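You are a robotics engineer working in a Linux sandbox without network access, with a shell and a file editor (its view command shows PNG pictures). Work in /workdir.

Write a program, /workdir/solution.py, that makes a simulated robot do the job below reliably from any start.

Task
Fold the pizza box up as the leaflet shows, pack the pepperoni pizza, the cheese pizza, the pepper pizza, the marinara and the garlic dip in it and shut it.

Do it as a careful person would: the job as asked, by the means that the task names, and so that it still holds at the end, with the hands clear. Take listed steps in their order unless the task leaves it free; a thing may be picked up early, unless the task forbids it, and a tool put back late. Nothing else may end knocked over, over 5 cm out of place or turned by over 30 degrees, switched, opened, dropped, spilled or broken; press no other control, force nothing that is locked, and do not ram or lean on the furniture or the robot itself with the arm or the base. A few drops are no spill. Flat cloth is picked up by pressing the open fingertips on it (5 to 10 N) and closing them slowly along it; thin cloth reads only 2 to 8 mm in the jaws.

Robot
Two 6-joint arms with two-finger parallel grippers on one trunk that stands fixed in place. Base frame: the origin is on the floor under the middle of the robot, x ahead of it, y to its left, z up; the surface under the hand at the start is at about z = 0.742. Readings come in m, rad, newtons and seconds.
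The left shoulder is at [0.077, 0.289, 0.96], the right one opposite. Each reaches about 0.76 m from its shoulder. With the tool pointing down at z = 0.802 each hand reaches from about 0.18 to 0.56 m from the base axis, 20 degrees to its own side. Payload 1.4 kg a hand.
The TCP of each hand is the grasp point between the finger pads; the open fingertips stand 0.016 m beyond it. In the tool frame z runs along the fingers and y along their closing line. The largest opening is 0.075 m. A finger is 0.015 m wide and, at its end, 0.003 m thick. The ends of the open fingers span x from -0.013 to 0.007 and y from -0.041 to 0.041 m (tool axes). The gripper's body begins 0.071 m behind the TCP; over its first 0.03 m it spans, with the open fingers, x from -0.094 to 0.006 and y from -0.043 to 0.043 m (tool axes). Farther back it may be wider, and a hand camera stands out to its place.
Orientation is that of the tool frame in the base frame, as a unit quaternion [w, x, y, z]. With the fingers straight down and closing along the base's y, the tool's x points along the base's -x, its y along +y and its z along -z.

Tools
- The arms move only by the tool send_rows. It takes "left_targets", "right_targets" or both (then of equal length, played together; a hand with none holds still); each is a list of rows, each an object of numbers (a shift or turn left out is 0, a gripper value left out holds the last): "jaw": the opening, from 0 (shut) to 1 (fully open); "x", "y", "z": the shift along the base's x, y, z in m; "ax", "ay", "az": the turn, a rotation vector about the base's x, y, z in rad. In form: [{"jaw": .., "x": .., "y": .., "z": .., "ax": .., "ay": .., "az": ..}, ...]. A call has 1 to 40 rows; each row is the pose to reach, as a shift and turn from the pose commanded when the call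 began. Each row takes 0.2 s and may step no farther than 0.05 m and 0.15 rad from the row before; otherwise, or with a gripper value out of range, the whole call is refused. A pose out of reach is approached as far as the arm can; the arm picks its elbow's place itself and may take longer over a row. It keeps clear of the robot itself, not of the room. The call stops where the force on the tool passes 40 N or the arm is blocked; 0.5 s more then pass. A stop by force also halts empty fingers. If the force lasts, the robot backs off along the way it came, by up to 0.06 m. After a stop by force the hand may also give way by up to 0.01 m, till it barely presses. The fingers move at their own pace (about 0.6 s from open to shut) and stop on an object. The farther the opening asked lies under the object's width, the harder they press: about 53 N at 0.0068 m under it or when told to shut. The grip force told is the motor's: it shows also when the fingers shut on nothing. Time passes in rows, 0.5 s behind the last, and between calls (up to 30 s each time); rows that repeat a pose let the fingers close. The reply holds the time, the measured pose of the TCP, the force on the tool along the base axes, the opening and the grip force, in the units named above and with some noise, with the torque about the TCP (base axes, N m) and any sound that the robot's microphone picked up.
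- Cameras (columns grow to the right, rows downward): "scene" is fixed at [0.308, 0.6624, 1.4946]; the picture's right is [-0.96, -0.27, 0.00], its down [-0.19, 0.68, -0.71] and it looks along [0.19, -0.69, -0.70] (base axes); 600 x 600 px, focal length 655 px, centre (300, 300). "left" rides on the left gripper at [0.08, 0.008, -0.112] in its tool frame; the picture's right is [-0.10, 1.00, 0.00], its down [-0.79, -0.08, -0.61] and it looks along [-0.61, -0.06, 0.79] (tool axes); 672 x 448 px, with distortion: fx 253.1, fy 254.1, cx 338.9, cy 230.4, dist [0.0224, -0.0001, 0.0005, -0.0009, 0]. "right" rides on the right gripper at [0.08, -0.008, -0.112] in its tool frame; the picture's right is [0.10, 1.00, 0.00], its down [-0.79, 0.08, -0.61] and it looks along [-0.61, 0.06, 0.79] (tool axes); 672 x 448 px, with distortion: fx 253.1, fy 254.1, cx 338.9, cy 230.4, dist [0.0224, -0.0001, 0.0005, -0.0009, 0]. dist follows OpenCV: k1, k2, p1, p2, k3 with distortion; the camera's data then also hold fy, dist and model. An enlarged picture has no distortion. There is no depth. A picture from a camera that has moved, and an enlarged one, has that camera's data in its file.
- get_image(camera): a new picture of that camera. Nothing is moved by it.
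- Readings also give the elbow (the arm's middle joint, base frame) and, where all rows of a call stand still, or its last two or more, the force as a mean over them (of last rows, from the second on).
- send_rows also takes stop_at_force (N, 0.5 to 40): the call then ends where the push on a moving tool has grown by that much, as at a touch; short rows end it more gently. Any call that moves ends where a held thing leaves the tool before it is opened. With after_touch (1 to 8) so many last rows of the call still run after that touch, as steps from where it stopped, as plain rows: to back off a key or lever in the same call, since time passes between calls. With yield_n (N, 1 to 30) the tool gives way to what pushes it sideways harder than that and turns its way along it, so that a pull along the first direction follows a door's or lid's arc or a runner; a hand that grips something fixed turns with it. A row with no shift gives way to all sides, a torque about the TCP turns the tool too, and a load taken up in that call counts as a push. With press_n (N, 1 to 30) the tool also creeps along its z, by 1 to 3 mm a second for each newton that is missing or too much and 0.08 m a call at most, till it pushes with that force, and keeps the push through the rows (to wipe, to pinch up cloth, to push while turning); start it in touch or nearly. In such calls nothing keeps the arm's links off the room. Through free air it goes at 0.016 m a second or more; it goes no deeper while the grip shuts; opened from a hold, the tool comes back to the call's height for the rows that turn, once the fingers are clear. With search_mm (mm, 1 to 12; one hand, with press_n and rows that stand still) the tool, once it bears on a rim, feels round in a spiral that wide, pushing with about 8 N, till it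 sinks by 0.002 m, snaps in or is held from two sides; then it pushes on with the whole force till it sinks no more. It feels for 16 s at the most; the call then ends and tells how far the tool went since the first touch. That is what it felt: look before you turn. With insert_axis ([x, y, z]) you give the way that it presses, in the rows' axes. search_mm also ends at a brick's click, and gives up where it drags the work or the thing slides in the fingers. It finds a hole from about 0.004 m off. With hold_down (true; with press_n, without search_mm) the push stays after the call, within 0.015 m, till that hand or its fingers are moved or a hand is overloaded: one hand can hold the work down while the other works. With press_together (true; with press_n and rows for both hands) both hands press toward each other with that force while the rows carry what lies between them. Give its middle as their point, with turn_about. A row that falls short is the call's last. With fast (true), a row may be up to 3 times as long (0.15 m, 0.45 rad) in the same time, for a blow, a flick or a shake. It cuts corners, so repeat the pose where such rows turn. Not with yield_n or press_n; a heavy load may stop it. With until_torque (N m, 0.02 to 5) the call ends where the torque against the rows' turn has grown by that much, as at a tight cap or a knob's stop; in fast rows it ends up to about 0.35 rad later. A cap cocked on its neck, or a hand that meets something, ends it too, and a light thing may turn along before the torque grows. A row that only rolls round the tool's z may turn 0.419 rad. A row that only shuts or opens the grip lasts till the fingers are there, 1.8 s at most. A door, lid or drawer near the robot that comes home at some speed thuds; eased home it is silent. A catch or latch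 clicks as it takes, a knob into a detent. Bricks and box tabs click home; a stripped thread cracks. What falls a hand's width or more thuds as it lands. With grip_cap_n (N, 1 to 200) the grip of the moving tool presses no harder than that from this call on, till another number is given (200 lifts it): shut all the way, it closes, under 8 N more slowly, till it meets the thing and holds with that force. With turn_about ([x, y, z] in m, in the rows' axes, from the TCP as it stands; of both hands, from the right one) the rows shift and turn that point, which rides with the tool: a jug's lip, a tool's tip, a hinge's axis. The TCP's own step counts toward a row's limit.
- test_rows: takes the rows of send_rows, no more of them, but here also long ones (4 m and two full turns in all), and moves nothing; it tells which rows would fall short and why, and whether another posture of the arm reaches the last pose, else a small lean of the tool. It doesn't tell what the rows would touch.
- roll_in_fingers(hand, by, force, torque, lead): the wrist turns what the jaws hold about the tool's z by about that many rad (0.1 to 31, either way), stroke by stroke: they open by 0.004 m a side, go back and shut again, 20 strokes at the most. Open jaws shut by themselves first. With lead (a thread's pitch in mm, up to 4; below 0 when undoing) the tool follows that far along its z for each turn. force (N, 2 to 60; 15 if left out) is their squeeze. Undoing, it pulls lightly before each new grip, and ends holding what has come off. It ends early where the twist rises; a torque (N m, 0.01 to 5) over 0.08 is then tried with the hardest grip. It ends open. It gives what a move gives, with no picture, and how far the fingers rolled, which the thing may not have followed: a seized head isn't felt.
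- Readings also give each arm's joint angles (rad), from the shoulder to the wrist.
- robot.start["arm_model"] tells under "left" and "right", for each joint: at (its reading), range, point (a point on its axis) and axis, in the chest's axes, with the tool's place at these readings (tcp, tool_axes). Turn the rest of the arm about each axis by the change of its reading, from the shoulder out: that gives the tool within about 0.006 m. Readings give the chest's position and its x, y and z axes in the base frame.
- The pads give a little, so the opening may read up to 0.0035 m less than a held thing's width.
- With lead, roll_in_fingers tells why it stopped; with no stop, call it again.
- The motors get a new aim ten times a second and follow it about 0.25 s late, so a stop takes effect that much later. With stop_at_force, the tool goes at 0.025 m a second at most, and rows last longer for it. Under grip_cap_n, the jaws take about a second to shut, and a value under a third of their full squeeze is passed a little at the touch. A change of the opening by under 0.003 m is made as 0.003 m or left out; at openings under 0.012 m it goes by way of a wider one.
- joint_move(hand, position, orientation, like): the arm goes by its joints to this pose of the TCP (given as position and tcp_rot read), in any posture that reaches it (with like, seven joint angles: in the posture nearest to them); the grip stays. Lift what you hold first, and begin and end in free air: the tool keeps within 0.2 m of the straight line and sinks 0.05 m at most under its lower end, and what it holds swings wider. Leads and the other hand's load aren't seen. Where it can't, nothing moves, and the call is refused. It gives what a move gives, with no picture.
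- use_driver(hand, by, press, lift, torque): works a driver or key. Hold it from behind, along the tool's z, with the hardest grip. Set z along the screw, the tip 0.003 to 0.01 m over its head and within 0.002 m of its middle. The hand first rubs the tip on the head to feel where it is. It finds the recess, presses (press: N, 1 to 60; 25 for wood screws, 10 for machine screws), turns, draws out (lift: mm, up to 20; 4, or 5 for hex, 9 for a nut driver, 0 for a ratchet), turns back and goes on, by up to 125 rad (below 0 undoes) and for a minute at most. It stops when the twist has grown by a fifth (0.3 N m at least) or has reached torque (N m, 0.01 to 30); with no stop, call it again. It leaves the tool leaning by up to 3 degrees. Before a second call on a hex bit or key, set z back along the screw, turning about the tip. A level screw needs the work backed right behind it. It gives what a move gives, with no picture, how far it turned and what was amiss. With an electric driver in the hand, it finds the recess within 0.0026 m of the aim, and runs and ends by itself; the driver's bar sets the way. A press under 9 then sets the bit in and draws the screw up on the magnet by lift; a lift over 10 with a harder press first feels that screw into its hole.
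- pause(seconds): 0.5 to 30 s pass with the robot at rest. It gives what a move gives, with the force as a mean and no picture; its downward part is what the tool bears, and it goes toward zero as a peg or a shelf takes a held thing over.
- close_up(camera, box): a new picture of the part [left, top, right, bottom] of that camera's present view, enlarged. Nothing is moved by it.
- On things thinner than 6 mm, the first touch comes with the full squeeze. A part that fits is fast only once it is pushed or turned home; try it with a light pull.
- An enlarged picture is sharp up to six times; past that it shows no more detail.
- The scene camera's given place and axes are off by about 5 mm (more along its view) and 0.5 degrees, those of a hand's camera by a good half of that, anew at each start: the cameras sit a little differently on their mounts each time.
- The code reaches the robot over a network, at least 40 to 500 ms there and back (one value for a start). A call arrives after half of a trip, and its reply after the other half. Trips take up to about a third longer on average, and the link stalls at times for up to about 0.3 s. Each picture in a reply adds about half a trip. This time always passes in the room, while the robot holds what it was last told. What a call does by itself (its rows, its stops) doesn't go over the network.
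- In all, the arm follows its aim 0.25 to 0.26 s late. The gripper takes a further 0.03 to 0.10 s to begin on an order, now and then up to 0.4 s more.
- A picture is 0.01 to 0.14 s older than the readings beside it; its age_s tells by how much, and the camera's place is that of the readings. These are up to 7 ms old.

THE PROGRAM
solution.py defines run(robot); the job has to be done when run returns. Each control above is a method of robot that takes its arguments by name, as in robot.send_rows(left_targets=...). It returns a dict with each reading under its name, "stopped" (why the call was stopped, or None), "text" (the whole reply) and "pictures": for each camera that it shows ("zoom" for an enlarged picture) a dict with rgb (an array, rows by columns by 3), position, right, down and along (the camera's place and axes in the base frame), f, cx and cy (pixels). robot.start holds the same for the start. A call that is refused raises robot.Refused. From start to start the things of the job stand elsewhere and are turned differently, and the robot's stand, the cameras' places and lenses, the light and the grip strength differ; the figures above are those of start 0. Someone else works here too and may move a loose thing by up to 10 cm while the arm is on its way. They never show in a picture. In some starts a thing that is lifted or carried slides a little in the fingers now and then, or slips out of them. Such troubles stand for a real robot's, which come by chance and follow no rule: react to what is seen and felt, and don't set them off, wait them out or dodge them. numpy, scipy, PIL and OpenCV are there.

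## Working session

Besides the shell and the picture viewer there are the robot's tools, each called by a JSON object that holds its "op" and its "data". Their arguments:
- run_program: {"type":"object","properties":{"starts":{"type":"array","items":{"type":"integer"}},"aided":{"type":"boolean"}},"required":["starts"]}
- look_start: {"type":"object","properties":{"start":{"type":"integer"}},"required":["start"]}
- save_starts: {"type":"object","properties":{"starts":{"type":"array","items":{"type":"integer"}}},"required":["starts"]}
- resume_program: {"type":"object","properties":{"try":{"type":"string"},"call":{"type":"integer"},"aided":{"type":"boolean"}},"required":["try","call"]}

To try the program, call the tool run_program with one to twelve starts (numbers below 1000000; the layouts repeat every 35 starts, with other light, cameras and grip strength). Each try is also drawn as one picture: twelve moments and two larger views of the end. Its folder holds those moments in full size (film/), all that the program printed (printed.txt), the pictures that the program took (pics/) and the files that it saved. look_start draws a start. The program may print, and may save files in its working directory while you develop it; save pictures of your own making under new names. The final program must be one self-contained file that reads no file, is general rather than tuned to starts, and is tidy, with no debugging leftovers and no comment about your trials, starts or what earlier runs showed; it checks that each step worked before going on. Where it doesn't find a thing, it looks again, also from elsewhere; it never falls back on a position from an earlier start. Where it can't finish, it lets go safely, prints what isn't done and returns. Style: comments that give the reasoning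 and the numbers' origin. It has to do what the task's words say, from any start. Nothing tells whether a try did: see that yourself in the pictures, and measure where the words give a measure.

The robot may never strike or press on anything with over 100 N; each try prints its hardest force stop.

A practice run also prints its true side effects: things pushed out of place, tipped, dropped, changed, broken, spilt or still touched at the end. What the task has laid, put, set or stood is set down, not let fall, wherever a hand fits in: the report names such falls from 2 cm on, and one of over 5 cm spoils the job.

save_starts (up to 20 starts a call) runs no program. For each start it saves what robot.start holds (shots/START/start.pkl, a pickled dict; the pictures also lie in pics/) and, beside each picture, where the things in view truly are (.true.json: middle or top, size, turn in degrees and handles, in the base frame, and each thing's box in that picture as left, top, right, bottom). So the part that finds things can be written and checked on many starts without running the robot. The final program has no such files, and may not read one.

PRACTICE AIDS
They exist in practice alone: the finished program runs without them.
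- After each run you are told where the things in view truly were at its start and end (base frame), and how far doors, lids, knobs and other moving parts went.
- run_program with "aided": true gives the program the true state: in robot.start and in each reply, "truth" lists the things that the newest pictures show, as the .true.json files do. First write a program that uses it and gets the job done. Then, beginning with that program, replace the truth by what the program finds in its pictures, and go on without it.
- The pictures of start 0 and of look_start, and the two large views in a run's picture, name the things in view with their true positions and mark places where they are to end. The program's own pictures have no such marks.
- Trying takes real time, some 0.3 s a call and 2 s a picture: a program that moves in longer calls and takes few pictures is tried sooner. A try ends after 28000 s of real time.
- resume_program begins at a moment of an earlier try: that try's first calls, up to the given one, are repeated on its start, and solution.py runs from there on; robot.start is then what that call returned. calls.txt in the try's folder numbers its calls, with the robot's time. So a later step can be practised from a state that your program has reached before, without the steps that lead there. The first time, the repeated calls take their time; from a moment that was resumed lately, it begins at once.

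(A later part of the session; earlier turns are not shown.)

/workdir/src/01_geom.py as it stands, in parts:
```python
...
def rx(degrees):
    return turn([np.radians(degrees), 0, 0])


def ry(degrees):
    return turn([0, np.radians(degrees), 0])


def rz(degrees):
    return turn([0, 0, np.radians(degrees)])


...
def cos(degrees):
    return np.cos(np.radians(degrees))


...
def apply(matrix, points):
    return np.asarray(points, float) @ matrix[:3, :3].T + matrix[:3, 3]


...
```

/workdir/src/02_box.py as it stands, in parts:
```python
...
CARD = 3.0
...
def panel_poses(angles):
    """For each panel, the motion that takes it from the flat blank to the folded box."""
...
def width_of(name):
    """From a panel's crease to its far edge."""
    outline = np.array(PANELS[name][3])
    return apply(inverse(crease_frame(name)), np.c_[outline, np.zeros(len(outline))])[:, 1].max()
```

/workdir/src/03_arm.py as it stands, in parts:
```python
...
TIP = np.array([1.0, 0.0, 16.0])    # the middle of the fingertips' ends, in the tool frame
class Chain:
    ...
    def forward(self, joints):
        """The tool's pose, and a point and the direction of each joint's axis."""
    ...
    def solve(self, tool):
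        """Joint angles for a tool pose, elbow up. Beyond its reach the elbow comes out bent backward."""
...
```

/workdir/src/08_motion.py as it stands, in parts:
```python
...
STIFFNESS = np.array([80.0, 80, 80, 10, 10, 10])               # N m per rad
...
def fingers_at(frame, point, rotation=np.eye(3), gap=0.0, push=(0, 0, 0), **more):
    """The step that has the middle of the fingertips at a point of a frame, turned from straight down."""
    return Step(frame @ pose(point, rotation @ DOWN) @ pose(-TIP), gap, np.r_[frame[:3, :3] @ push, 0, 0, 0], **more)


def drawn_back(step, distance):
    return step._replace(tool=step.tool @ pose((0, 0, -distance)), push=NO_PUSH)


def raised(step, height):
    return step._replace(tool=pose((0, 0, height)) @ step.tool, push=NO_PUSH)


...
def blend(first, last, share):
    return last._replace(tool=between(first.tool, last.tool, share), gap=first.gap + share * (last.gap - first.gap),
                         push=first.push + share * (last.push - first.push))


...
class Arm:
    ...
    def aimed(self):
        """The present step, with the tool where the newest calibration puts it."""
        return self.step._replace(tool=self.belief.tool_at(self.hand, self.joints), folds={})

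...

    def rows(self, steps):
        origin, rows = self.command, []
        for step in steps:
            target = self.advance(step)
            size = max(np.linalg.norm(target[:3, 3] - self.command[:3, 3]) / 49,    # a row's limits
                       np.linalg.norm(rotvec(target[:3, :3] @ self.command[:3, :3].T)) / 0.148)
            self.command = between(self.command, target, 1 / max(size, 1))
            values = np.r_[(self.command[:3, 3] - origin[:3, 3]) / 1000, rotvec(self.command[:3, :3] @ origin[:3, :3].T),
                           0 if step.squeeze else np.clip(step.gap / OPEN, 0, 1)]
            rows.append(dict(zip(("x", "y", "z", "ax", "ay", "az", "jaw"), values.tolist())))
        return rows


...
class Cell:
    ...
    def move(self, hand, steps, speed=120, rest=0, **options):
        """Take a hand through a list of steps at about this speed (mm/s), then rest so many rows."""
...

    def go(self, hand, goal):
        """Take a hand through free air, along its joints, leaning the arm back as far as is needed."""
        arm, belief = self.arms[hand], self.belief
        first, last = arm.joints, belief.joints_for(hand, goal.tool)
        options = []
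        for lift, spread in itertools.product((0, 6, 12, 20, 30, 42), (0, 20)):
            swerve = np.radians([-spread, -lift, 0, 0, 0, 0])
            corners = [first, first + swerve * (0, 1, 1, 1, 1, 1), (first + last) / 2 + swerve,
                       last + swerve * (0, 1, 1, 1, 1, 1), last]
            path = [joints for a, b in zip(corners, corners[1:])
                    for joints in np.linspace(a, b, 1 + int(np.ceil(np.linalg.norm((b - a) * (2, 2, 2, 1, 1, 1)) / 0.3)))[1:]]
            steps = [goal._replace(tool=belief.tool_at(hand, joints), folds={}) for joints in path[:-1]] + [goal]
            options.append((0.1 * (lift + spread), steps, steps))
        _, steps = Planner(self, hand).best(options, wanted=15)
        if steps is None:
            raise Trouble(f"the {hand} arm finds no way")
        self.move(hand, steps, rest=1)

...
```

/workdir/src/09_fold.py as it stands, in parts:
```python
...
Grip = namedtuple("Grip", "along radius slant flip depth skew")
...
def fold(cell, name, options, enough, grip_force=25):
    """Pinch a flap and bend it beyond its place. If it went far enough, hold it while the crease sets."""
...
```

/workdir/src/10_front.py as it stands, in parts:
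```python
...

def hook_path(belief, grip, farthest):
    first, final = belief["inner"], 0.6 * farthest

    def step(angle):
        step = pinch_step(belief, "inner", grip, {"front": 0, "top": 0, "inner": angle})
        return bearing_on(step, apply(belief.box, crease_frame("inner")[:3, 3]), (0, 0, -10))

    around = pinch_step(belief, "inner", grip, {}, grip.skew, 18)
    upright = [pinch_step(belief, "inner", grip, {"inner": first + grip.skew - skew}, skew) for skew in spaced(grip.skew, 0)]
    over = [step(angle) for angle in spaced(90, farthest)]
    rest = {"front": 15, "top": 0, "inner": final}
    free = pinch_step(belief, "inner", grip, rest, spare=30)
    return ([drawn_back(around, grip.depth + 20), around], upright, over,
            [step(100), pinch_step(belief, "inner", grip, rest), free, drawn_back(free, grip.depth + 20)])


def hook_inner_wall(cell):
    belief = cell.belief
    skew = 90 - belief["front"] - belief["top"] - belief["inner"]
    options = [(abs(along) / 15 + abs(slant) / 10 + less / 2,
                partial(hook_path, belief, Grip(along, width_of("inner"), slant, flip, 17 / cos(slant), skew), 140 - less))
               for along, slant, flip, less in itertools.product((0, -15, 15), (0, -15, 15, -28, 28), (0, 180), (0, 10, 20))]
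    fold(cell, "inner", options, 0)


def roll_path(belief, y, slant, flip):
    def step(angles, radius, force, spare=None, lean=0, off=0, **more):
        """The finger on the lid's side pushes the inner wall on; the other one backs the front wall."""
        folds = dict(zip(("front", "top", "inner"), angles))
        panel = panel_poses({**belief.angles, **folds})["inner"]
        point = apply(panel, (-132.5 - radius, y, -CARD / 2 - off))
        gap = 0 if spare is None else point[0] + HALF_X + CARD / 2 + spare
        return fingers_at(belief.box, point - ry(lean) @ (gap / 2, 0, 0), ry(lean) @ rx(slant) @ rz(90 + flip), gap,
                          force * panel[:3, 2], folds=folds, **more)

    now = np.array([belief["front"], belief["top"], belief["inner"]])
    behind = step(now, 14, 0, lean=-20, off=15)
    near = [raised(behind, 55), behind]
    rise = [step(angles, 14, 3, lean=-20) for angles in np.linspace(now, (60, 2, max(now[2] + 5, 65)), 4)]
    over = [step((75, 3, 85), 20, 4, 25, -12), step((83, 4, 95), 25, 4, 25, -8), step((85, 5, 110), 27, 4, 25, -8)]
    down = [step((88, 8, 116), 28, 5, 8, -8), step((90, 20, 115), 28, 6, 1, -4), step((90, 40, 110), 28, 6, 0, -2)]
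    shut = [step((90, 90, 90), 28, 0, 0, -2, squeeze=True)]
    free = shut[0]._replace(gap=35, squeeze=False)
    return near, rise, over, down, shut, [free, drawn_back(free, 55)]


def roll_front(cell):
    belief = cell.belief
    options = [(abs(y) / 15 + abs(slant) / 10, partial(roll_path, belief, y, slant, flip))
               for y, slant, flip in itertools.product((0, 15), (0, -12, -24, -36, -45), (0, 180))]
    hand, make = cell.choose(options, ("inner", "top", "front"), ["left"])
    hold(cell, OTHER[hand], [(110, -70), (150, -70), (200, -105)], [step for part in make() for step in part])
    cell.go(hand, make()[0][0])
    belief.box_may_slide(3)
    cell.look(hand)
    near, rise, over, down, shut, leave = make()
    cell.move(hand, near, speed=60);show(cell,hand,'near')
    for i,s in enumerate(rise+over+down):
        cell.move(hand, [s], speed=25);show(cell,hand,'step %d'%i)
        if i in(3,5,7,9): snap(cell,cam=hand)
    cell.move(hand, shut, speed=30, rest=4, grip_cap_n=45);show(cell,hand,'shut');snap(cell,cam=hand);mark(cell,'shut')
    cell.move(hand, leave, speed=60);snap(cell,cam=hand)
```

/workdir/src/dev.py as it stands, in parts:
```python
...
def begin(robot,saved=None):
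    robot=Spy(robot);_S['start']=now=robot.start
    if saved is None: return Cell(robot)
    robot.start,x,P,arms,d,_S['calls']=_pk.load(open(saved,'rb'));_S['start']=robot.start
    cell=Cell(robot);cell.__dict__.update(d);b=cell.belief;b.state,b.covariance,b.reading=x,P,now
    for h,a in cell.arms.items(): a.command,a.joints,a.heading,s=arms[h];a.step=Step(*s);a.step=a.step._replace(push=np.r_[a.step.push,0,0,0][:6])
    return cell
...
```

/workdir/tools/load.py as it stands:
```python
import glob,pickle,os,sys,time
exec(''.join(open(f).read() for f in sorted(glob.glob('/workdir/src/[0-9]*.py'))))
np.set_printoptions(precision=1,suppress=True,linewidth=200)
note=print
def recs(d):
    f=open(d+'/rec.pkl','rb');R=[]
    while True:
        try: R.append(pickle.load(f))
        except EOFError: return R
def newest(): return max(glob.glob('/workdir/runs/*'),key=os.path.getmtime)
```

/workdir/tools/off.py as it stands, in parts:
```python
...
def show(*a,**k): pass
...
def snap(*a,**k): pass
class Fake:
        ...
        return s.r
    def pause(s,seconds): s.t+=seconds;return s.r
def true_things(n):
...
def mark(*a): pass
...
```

View /workdir/v/m.png

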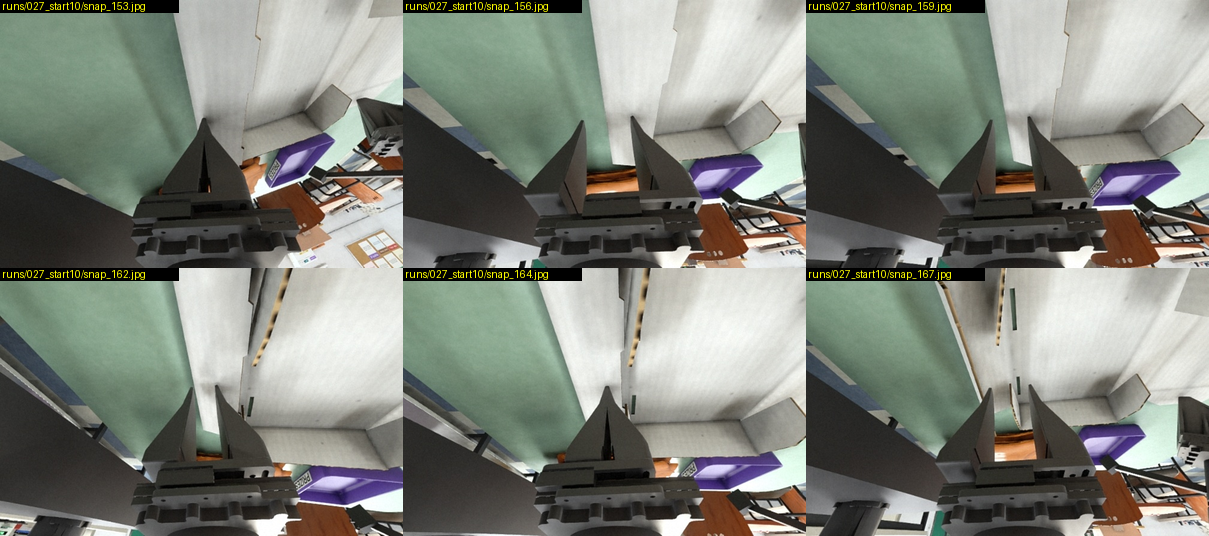

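```bash
cd /workdir && python3 - <<'EOF'
p='/workdir/src/08_motion.py';s=open(p).read()
s=s.replace('''    def rows(self, steps):''','''    def lag(self):
        """From the fingertips to where they should be."""
        return apply(self.step.tool, TIP) - apply(self.belief.tool(self.hand), TIP)

    def push_for(self, shift):
        """The push that bends the arm by this much at the fingertips."""
        tool, points, axes = self.chain.forward(self.joints)
        levers = np.cross(axes, apply(tool, TIP) - points)
        return np.linalg.solve(levers.T / STIFFNESS @ levers / 1000 + 0.5 * np.eye(3), shift)

    def rows(self, steps):''')
s=s.replace('''    def go(self, hand, goal):''','''    def work(self, hand, steps, stride=6, most=12, **options):
        """Go through steps against an unknown resistance, adding the push that the lag calls for."""
        arm, extra = self.arms[hand], np.zeros(6)
        for first, last in zip([arm.aimed(), *steps], steps):
            count = int(np.ceil(np.linalg.norm(last.tool[:3, 3] - first.tool[:3, 3]) / stride + 0.1))
            for row in range(count):
                step = blend(first, last, (row + 1) / count)
                for _ in range(3):
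                    self.move(hand, [step._replace(push=step.push + extra)], speed=50, **options)
                    extra[:3] += 0.7 * arm.push_for(arm.lag())
                    extra *= most / max(np.linalg.norm(extra), most)
                    if np.linalg.norm(arm.lag()) < 4:
                        break
            show(self,hand,f'work {arm.step.push[:3]}')

    def go(self, hand, goal):''')
open(p,'w').write(s)
p='/workdir/src/10_front.py';s=open(p).read()
a=s.index('def hook_path');b=s.index('def roll_front')
s=s[:a]+'''def hook_inner_wall(cell):
    belief = cell.belief
    skew = 90 - belief["front"] - belief["top"] - belief["inner"]
    options = [(abs(along) / 15 + abs(slant) / 10 + less / 4,
                partial(fold_path, belief, "inner", Grip(along, width_of("inner"), slant, flip, 17 / cos(slant), skew), 95 - less, {}))
               for along, slant, flip, less in itertools.product((0, -15, 15), (0, -15, 15, -28, 28), (0, 180), (0, 10, 20))]
    fold(cell, "inner", options, 180)


def roll_path(belief, y, slant, flip):
    radius = 28

    def step(angles, lean, spare, force, off=0, **more):
        """The finger on the lid's side pushes the inner wall on; the other one backs the front wall."""
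        folds = dict(zip(("front", "top", "inner"), angles))
        panels = panel_poses({**belief.angles, **folds})
        point = apply(panels["inner"], (-132.5 - radius, y, -CARD / 2 - off))
        ridge = apply(panels["top"], [(-125.8, y, -CARD / 2), (-132.5, y, -CARD / 2)])
        across = ry(lean)[:, 0]
        gap = max(((point - ridge) @ across).max() + spare, 0)
        return fingers_at(belief.box, point - across * gap / 2, ry(lean) @ rx(slant) @ rz(90 + flip), gap,
                          force * panels["inner"][:3, 2], folds=folds, **more)

    now = np.array([belief["front"], belief["top"], belief["inner"]])
    behind = step(now, -20, -20, 0, off=15)
    near = [raised(behind, 45), behind]
    rise = [step(angles, -20, -20, 2) for angles in np.linspace(now, (55, 2, now[2] + 15), 3)]
    over = [step((70, 3, 75), -25, 15, 3), step((80, 4, 90), -25, 15, 4), step((83, 5, 95), -22, 1, 4)]
    down = [step((86, 8, 110), -10, 0, 4), step((88, 20, 115), -4, 0, 4), step((88, 45, 105), -2, 0, 4)]
    shut = [step((89, 90, 90), -2, 0, 0, squeeze=True)]
    free = shut[0]._replace(gap=35, squeeze=False)
    return near, rise + over + down, shut, [free, drawn_back(free, 55)]


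'''+s[b:]
a=s.index('    near, rise, over, down, shut, leave = make()');b=s.index("    cell.move(hand, shut")
s=s[:a]+'''    near, roll, shut, leave = make()
    cell.move(hand, near, speed=60)
    cell.work(hand, roll, grip_cap_n=45);snap(cell,cam=hand);mark(cell,'down')
'''+s[b:]
open(p,'w').write(s)
EOF
cp runs/023_start10/mark_slid.pkl m.pkl && cat > exp.py <<'EOF'
@guarded
def run(robot):
    cell=begin(robot,'/workdir/m.pkl');b=cell.belief
    hook_inner_wall(cell);mark(cell,'hook')
    roll_front(cell);mark(cell,'roll')
EOF
sed -i 's/^    def pause(s,seconds)/    def pause(s,seconds)/; $a Arm.lag=lambda s:np.zeros(3)' tools/off.py
./dry; ./mk
```

```text
chose right 23.6 fold_path (inner (0 47 0 0 17 65) 95 {})
  > room 21(J4@10) trunk 29@1 other 277@16 card 0@2 clutter 67@1 /17
chose left 1.3 roll_path (0 -12 180)
  > room 9(J3@10) trunk 14@1 other 51@1 card 14@11 clutter 78@12 /14
hold right 17.8 [150.  -70.    2.6] [ 0.3  0.4 -0.9]
```

{"op": "resume_program", "data": {"try": "023_start10", "call": 133, "aided": true}}

```text
start 10: the program ran to its end; ended at 557 s after 68 calls; force stops 0; side effects: pz box inner is still touched; pz box lid is still touched; picture: runs/028_start10/film.png
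truly, at the start (base frame, m): pizza box middle [0.381, -0.158, 0.737], turned -94.0 degrees; pepperoni pizza middle [0.582, 0.08, 0.753], turned -96.0 degrees; pizza box inside top [0.383, -0.158, 0.738], turned -94.0 degrees; cheese pizza middle [0.509, 0.088, 0.753], turned -94.0 degrees; pepper pizza middle [0.435, 0.096, 0.753], turned -97.0 degrees; marinara middle [0.368, 0.144, 0.754], turned -96.0 degrees; garlic dip middle [0.359, 0.065, 0.754], turned -96.0 degrees; orange t-shirt middle [0.399, 0.347, 0.762], its own corners (two of the hem, then the upper outer ends) [[0.416, 0.289, 0.741], [0.373, 0.32, 0.737], [0.434, 0.352, 0.736], [0.254, 0.362, 0.742]], the middle of its top edge [0.366, 0.391, 0.737], 20% lying open; pizza box left front ear middle [0.286, -0.036, 0.737], turned to -0.0 degrees (shut 90.0, open 0.0); pizza box wall top middle [0.252, -0.15, 0.737], turned to -0.0 degrees (shut 90.0, open 0.0); pizza box front wall middle [0.28, -0.152, 0.737], turned to -0.0 degrees (shut 90.0, open 0.0); pizza box inner wall middle [0.225, -0.148, 0.737], turned to 0.0 degrees (shut 90.0, open 0.0); wooden serving board middle [0.468, 0.093, 0.739], turned -96.0 degrees; pizza box left side middle [0.388, -0.042, 0.737], turned to 0.0 degrees (shut 90.0, open 0.0); pizza box right front ear middle [0.271, -0.268, 0.737], turned to -0.0 degrees (shut 90.0, open 0.0); yo-yo middle [0.592, 0.209, 0.751], turned -96.0 degrees
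truly, at the end (base frame, m): pizza box middle [0.413, -0.158, 0.737], turned -94.0 degrees; pepperoni pizza middle [0.582, 0.08, 0.753], turned -96.0 degrees; pizza box inside top [0.414, -0.158, 0.738], turned -94.0 degrees; pepper pizza middle [0.435, 0.096, 0.753], turned -97.0 degrees; marinara middle [0.368, 0.144, 0.754], turned -96.0 degrees; garlic dip middle [0.359, 0.065, 0.754], turned -96.0 degrees; pizza box inner wall middle [0.34, -0.153, 0.799], turned to 83.1 degrees (shut 90.0, open 0.0); pizza box wall top middle [0.319, -0.151, 0.786], turned to 3.7 degrees (shut 90.0, open 0.0); pizza box right lid wing middle [0.605, -0.278, 0.737], turned to 0.1 degrees (shut 90.0, open 0.0); pizza box front wall middle [0.328, -0.152, 0.76], turned to 70.3 degrees (shut 90.0, open 0.0); pizza box right back ear middle [0.488, -0.232, 0.765], turned to 75.4 degrees (shut 90.0, open 0.0); pizza box left front ear middle [0.342, -0.087, 0.765], turned to 85.7 degrees (shut 90.0, open 0.0); pizza box back wall middle [0.514, -0.165, 0.737], turned to -0.0 degrees (shut 90.0, open 0.0); pizza box lid middle [0.609, -0.172, 0.737], turned to 0.0 degrees (shut 90.0, open 0.0); pizza box right front ear middle [0.333, -0.219, 0.766], turned to 85.3 degrees (shut 90.0, open 0.0); pizza box right side middle [0.406, -0.253, 0.761], turned to 81.1 degrees (shut 90.0, open 0.0)
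truly, parts that move: pizza box left front ear turns from 90 (shut) to 0 (open) degrees: -0 at the start, -0 to 102.2 on the way, 85.7 at the end; pizza box wall top turns from 90 (shut) to 0 (open) degrees: -0 at the start, -0 to 10.8 on the way, 3.7 at the end; pizza box front wall turns from 90 (shut) to 0 (open) degrees: -0 at the start, -0 to 90.9 on the way, 70.3 at the end; pizza box inner wall turns from 90 (shut) to 0 (open) degrees: 0 at the start, 0 to 118 on the way, 83.1 at the end; pizza box left side turns from 90 (shut) to 0 (open) degrees: 0 at the start, 0 to 78.5 on the way, 78.5 at the end; pizza box right front ear turns from 90 (shut) to 0 (open) degrees: -0 at the start, -0 to 92 on the way, 85.3 at the end; pizza box right back ear turns from 90 (shut) to 0 (open) degrees: 75.7 at the start, 75.4 to 75.7 on the way, 75.4 at the end; pizza box right side turns from 90 (shut) to 0 (open) degrees: 80 at the start, 80 to 81.1 on the way, 81.1 at the end
```

```bash
cd /workdir && ./last 3 0.6 'snap*'
```

```text
runs/028_start10
chose right 23.6 fold_path (inner (0 47 0 0 17 65) 95 {})
  look 135_right q=0.76 E [ 409.7 -152.5  736.6   -3.7] front=26 L=79 lbe=81 lfe=74 R=80 rbe=75 rfe=82 T front=25 L=78 lbe=81 lfe=76 R=80 rfe=81 box=(410 -156 737 y-4 t0)
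#139 over r tip [-111.2   -1.    53.2] err [ 0.7 -1.   3.3] F [-2.  -1.4  1.5] gap 2.4/29 T front=29 inner=80 lfe=75 top=11 box=(408 -156 737 y-4 t0)
  look 141_right q=0.65 E [ 413.2 -154.   736.6   -4. ] front=25 inner=30 L=79 lbe=81 lfe=74 R=80 rbe=75 rfe=82 T front=18 inner=39 L=78 lbe=81 lfe=75 R=80 rfe=81 top=0 box=(413 -158 737 y-4 t0)
MARK hook call 142 t 489.90
chose left 5.4 roll_path (0 -12 180)
hold right 18.6 [150.  -70.    2.6] [ 0.3  0.4 -0.9]
  look 146_left q=0.62 E [ 413.9 -155.7  737.1   -3.8] front=25 inner=29 L=79 lbe=81 lfe=74 R=80 rbe=75 rfe=83 T front=18 inner=39 lfe=75 rbe=75 rfe=81 box=(413 -158 737 y-4 t0)
#151 work [ 1.1 -0.8  0.2] l tip [-143.1    1.2   47.4] err [1.5 1.2 1.5] F [-0.3  0.4  0.9] gap 0.0/38 T front=22 inner=44
#157 work [ 1.1 -0.9  0. ] l tip [-128.3   -0.5   61.6] err [-1.8 -0.5 -1.7] F [-2.3  2.1  0.9] gap 0.0/38 T front=30 inner=48 top=3 box=(413 -158 738 y-4 t1)
#163 work [ 2.3 -0.1 -0.2] l tip [-103.3    0.1   75.4] err [1.1 0.1 1.6] F [-3.5  3.   0. ] gap 0.0/37 T front=47 inner=56 lfe=76 top=5 box=(413 -158 740 y-4 t2)
#167 work [ 2.6 -0.4 -3.2] l tip [-92.4   0.2  59.6] err [0.4 0.2 0.2] F [-1.5  0.2  3.1] gap 44.4/0 T front=71 inner=70 lfe=84 rfe=84 top=9 box=(413 -158 737 y-4 t0)
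#170 work [ 1.  -0.4 -4.8] l tip [-76.8  -0.1  52.8] err [ 1.9 -0.1  2.8] F [-1.6  2.7  6.1] gap 44.5/1 T front=84 inner=76 lfe=92 rfe=88 top=10
#175 work [-0.3 -0.8 -6.6] l tip [-66.8  -0.6  52.8] err [ 2.1 -0.6  2.8] F [0.2 2.9 6.5] gap 31.2/1 T front=89 inner=79 lfe=100 rfe=90
#181 work [ -0.8  -1.6 -12.3] l tip [-65.6  -1.8  51.6] err [ 1.  -1.8  8.1] F [-0.8  2.1 13.2] gap 28.3/1 T front=91 inner=84 lfe=102 rfe=92
#187 work [ -1.3  -1.9 -14.7] l tip [-66.3  -3.   49.4] err [ 0.4 -3.  12.6] F [-1.2  2.5 18.6] gap 24.8/10 T inner=96 lfe=101 rfe=91 top=7
#193 work [ -1.5  -1.6 -13.8] l tip [-68.7  -3.3  48.7] err [-0.7 -3.3 17.8] F [-1.1  4.3 18.7] gap 22.1/5 T front=90 inner=103 lfe=90 rfe=90
  snap 194 
MARK down call 195 t 549.60
#196 shut l tip [-69.7  -2.4  51.4] err [ 2.8 -2.4 30.1] F [-1.6  1.6  5. ] gap 12.0/44 T inner=116 top=6
  snap 197 
MARK shut call 198 t 553.20
  snap 200 T front=70 inner=83 lfe=86 rfe=85 top=4
MARK roll call 201 t 556.90
0
```

View /workdir/v/m.png

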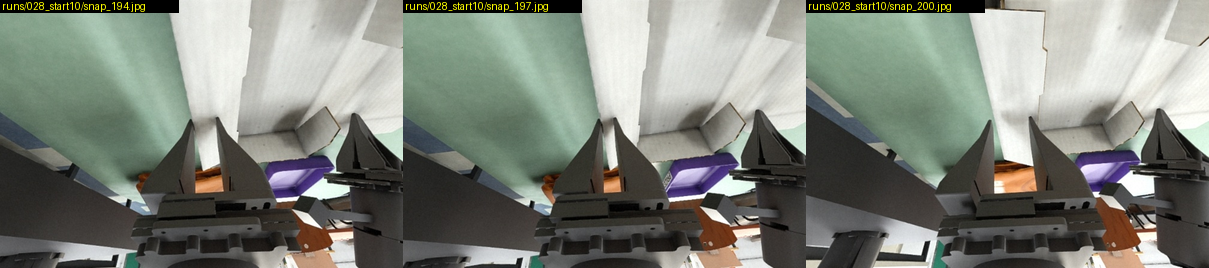

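```bash
cd /workdir && ls src runs | head -80 && wc -l src/*
```

```text
runs:
002_start4
003_start14
004_start10
005_start10
005_start17
005_start3
006_start10
007_start10
008_start10
009_start10
010_start10
011_start10
012_start10
013_start10
014_start10
015_start10
016_start10
017_start10
018_start10
019_start10
020_start10
021_start10
022_start10
023_start10
024_start10
025_start10
026_start10
027_start10
028_start10

src:
01_geom.py
02_box.py
03_arm.py
04_solids.py
05_view.py
06_belief.py
07_find.py
08_motion.py
09_fold.py
10_front.py
dev.py
   79 src/01_geom.py
  119 src/02_box.py
   62 src/03_arm.py
   82 src/04_solids.py
   74 src/05_view.py
  276 src/06_belief.py
   42 src/07_find.py
  302 src/08_motion.py
  166 src/09_fold.py
  128 src/10_front.py
   67 src/dev.py
 1397 total
```

```bash
cd /workdir && cat src/01_geom.py src/02_box.py src/03_arm.py
```

```text
import itertools
import re
from collections import namedtuple
from functools import partial

import cv2
import numpy as np
from scipy.ndimage import map_coordinates
from scipy.spatial import ConvexHull, cKDTree
from scipy.spatial.transform import Rotation

# Lengths are in millimetres and angles in degrees throughout, except for joint angles and
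# rotation vectors (rad). Poses are 4 x 4 matrices. Only the calls to the robot use metres.

HANDS = ("left", "right")


def turn(vector):
    return Rotation.from_rotvec(vector).as_matrix()


def rotvec(matrix):
    return Rotation.from_matrix(matrix).as_rotvec()


def rx(degrees):
    return turn([np.radians(degrees), 0, 0])


def ry(degrees):
    return turn([0, np.radians(degrees), 0])


def rz(degrees):
    return turn([0, 0, np.radians(degrees)])


def sin(degrees):
    return np.sin(np.radians(degrees))


def cos(degrees):
    return np.cos(np.radians(degrees))


def unit(vector):
    vector = np.asarray(vector, float)
    return vector / np.maximum(np.linalg.norm(vector, axis=-1, keepdims=True), 1e-9)


def pose(position=(0, 0, 0), rotation=np.eye(3)):
    matrix = np.eye(4)
    matrix[:3, :3], matrix[:3, 3] = rotation, position
    return matrix


def inverse(matrix):
    return pose(-matrix[:3, 3] @ matrix[:3, :3], matrix[:3, :3].T)


def apply(matrix, points):
    return np.asarray(points, float) @ matrix[:3, :3].T + matrix[:3, 3]


def about(point, vector):
    """The turn by a rotation vector about an axis through a point."""
    rotation = turn(vector)
    return pose(point - rotation @ point, rotation)


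def between(first, last, share):
    swing = rotvec(last[:3, :3] @ first[:3, :3].T)
    return pose(first[:3, 3] + share * (last[:3, 3] - first[:3, 3]), turn(share * swing) @ first[:3, :3])


def read_pose(reading, hand):
    w, x, y, z = reading[hand + "_tcp_rot"]
    return pose(1000 * np.array(reading[hand + "_position"]), Rotation.from_quat([x, y, z, w]).as_matrix())


# ---------------------------------------------------------------------------------------------
# The box. Its frame lies in the middle of the base, half way through the card, with x toward
# the lid and y to the left. The outlines are those of the flat blank, measured from above.
# ---------------------------------------------------------------------------------------------

CARD = 3.0
HALF_X, HALF_Y = 76.5, 91.5    # the creases round the base
WALL = 49.5                    # from a wall's crease to its upper edge
EAR_X = 73.5                   # the ears' creases


def mirrored(half):
    return half + [(x, -y) for x, y in reversed(half)]


def blank_panels():
    """name: (parent, a point of the crease, the crease's axis, convex outline)."""
    panels = {
        "base": (None, (0, 0), (0, 0), mirrored([(76.5, 91.5), (-76.5, 91.5)])),
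        "front": ("base", (-76.5, 0), (0, 1), mirrored([(-76.5, 93.2), (-125.8, 93.2)])),
        "top": ("front", (-125.8, 0), (0, 1), mirrored([(-125.8, 89), (-132.5, 89)])),
        "inner": ("top", (-132.5, 0), (0, 1), mirrored([(-132.5, 89), (-179.3, 86)])),
        "back": ("base", (76.5, 0), (0, -1), mirrored([(126, 92), (76.5, 92)])),
        "lid": ("back", (126, 0), (0, -1), mirrored([(270, 88), (126, 88)])),
        "lip": ("lid", (270, 0), (0, -1), mirrored([(313, 70.5), (270, 83.3)])),
    }
    for side, s in (("left", 1), ("right", -1)):
        ear = [(73.5, 95.3), (132, 95.3), (132, 129.2), (112, 139.2), (73.5, 139.2)]
        flap = [(134, 88), (136, 96.5), (141, 104), (149.5, 111.7), (163, 120.6), (179, 128.7),
                (248.5, 128.7), (265.5, 88)]
        panels[side] = ("base", (0, s * 91.5), (s, 0),
                        [(75, s * 91.5), (75, s * 141.2), (-75, s * 141.2), (-75, s * 91.5)])
        panels[side + " back ear"] = (side, (73.5, 0), (0, -1), [(x, s * y) for x, y in ear])
        panels[side + " front ear"] = (side, (-73.5, 0), (0, 1), [(-x, s * y) for x, y in ear])
        panels[side + " flap"] = ("lid", (0, s * 86.7), (s, 0), [(x, s * y) for x, y in flap])
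    return panels


PANELS = blank_panels()
CREASES = [name for name in PANELS if name != "base"]


def panel_poses(angles):
    """For each panel, the motion that takes it from the flat blank to the folded box."""
    poses = {"base": np.eye(4)}
    for name in CREASES:
        parent, point, axis, _ = PANELS[name]
        poses[name] = poses[parent] @ about(np.r_[point, 0.0], np.radians(angles[name]) * np.r_[axis, 0.0])
    return poses


def sides_of(outline):
    """Start, end and outward normal of each side of a convex outline."""
    start = np.array(outline, float)
    end = np.roll(start, -1, 0)
    normal = unit((end - start)[:, ::-1] * [1, -1])
    normal *= np.sign(np.sum(normal * (start - start.mean(0)), 1))[:, None]
    return start, end, normal


PANEL_SIDES = {name: sides_of(panel[3]) for name, panel in PANELS.items()}


def outside(name, points):
    """How far points of the blank's plane lie outside a panel (below 0 inside it)."""
    start, _, normal = PANEL_SIDES[name]
    return (points[..., :2] @ normal.T - np.sum(start * normal, 1)).max(-1)


def cut_edges(spacing=4.0):
    """Points along the blank's cut edges: their panel, place and outward normal."""
    found = []
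    for name in PANELS:
        sides = list(zip(*PANEL_SIDES[name]))
        for s in (1, -1):
            if name == "base":
                start, end, normal = sides_of([(-72, s * 32), (-67.3, s * 32), (-67.3, s * 69), (-72, s * 69)])
                sides += zip(start, end, -normal)
        for start, end, normal in sides:
            count = max(1, int(np.linalg.norm(end - start) / spacing))
            for share in (np.arange(count) + 0.5) / count:
                point = start + share * (end - start)
                if any(outside(other, point + 0.5 * normal) < 0 for other in PANELS if other != name):
                    continue
                if name == "inner" and normal[0] < -0.9 and 33 < abs(point[1]) < 68:
                    point = point + 3 * normal    # the two tabs
                found.append((list(PANELS).index(name), np.r_[point, 0], np.r_[normal, 0]))
    return [np.array(column) for column in zip(*found)]


EDGE_PANEL, EDGE_POINT, EDGE_NORMAL = cut_edges()


def carries(crease, panel):
    return panel is not None and (panel == crease or carries(crease, PANELS[panel][0]))


CARRIES = np.array([[carries(crease, panel) for panel in PANELS] for crease in PANELS])

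def carried_edges(*creases):
    """Which edge points move with any of these creases."""
    return CARRIES[[list(PANELS).index(name) for name in creases]].any(0)[EDGE_PANEL]


def crease_frame(name, along=0.0):
    """A frame of the flat blank on a crease, by its panel's middle: x along it, y into the panel."""
    _, point, axis, outline = PANELS[name]
    x = np.r_[axis, 0.0]
    ends = np.array(outline) @ axis
    return pose(np.r_[point, 0] + x * (along + (ends.min() + ends.max()) / 2), np.c_[x, np.cross((0, 0, 1), x), (0, 0, 1)])


def width_of(name):
    """From a panel's crease to its far edge."""
    outline = np.array(PANELS[name][3])
    return apply(inverse(crease_frame(name)), np.c_[outline, np.zeros(len(outline))])[:, 1].max()


# ---------------------------------------------------------------------------------------------
# The arms: a turning base, three parallel hinges, and two wrist joints whose axes meet.
# ---------------------------------------------------------------------------------------------

TIP = np.array([1.0, 0.0, 16.0])    # the middle of the fingertips' ends, in the tool frame


class Chain:
    """One arm's kinematics, from the robot's own description."""

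    def __init__(self, start, hand):
        model = start["arm_model"][hand]
        real = [i for i, axis in enumerate(model["axis"]) if any(axis)]
        chest = pose(1000 * np.array(start["chest position"]), np.array(start["chest axes"]).T)
        self.limits = np.array(model["range"])[real]
        self.points = apply(chest, 1000 * np.array(model["point"])[real])
        self.axes = unit(np.array(model["axis"])[real] @ chest[:3, :3].T)
        self.tool = chest @ pose(1000 * np.array(model["tcp"]), turn(rotvec(np.array(model["tool_axes"]).T)))
        # With all joints at zero the arm stands straight up and its axes lie along the base's.
        self.tool, self.points, axes = self.forward(-np.array(model["at"])[real])
        self.axes, self.tool[:3, :3] = axes.round(), self.tool[:3, :3].round()
        self.wrist = apply(inverse(self.tool), [self.points[5, 0], self.points[0, 1], self.points[5, 2]])

    def forward(self, joints):
        """The tool's pose, and a point and the direction of each joint's axis."""
        moved, points, axes = np.eye(4), [], []
        for point, axis, rotation in zip(self.points, self.axes, turn(self.axes * joints[:, None])):
            points.append(apply(moved, point))
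            axes.append(moved[:3, :3] @ axis)
            moved = moved @ pose(point - rotation @ point, rotation)
        return moved @ self.tool, np.array(points), np.array(axes)

    def solve(self, tool):
        """Joint angles for a tool pose, elbow up. Beyond its reach the elbow comes out bent backward."""
        wrist = apply(tool, self.wrist) - self.points[0]
        bearing = np.arctan2(wrist[1], wrist[0])
        rotation = turn([0, 0, -bearing]) @ tool[:3, :3] @ self.tool[:3, :3].T
        pointing = rotation @ self.tool[:3, 2]
        pitch = np.arctan2(pointing[0], pointing[2]) % (2 * np.pi)
        swing = np.arccos(np.clip(pointing @ self.tool[:3, 2], -1, 1))
        rest = turn(-swing * self.axes[4]) @ turn([0, -pitch, 0]) @ rotation
        # In the arm's plane, as complex numbers: the real part is up, the imaginary part outward.
        places = (self.points - self.points[0]) @ [1j, 0, 1]
        upper, fore = places[2] - places[1], places[3] - places[2]
        goal = wrist[2] + 1j * np.hypot(*wrist[:2]) - (places[5] - places[3]) * np.exp(1j * pitch) - places[1]
        stretch = (abs(goal) ** 2 - abs(upper) ** 2 - abs(fore) ** 2) / (2 * abs(upper * fore))
        elbow = (np.arccos(max(stretch, -1)) if stretch < 1 else -np.arccosh(stretch)) - np.angle(fore / upper)
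        shoulder = np.angle(goal / (upper + fore * np.exp(1j * elbow)))
        return np.array([bearing * self.axes[0, 2], shoulder, elbow, pitch - shoulder - elbow, swing,
                         np.arctan2(rest[0, 2], rest[0, 0])])

    def within(self, joints):
        low, high = self.limits.T + [[0.01], [-0.01]]
        low[2] = np.radians(20)
        return np.clip(joints, low, high)

    def room(self, joints):
        """Degrees left before a joint's end, or before the elbow is straight (at 14 degrees)."""
        return min(np.degrees(min((joints - self.limits[:, 0]).min(), (self.limits[:, 1] - joints).min())),
                   (np.degrees(joints[2]) - 14) / 3)
```

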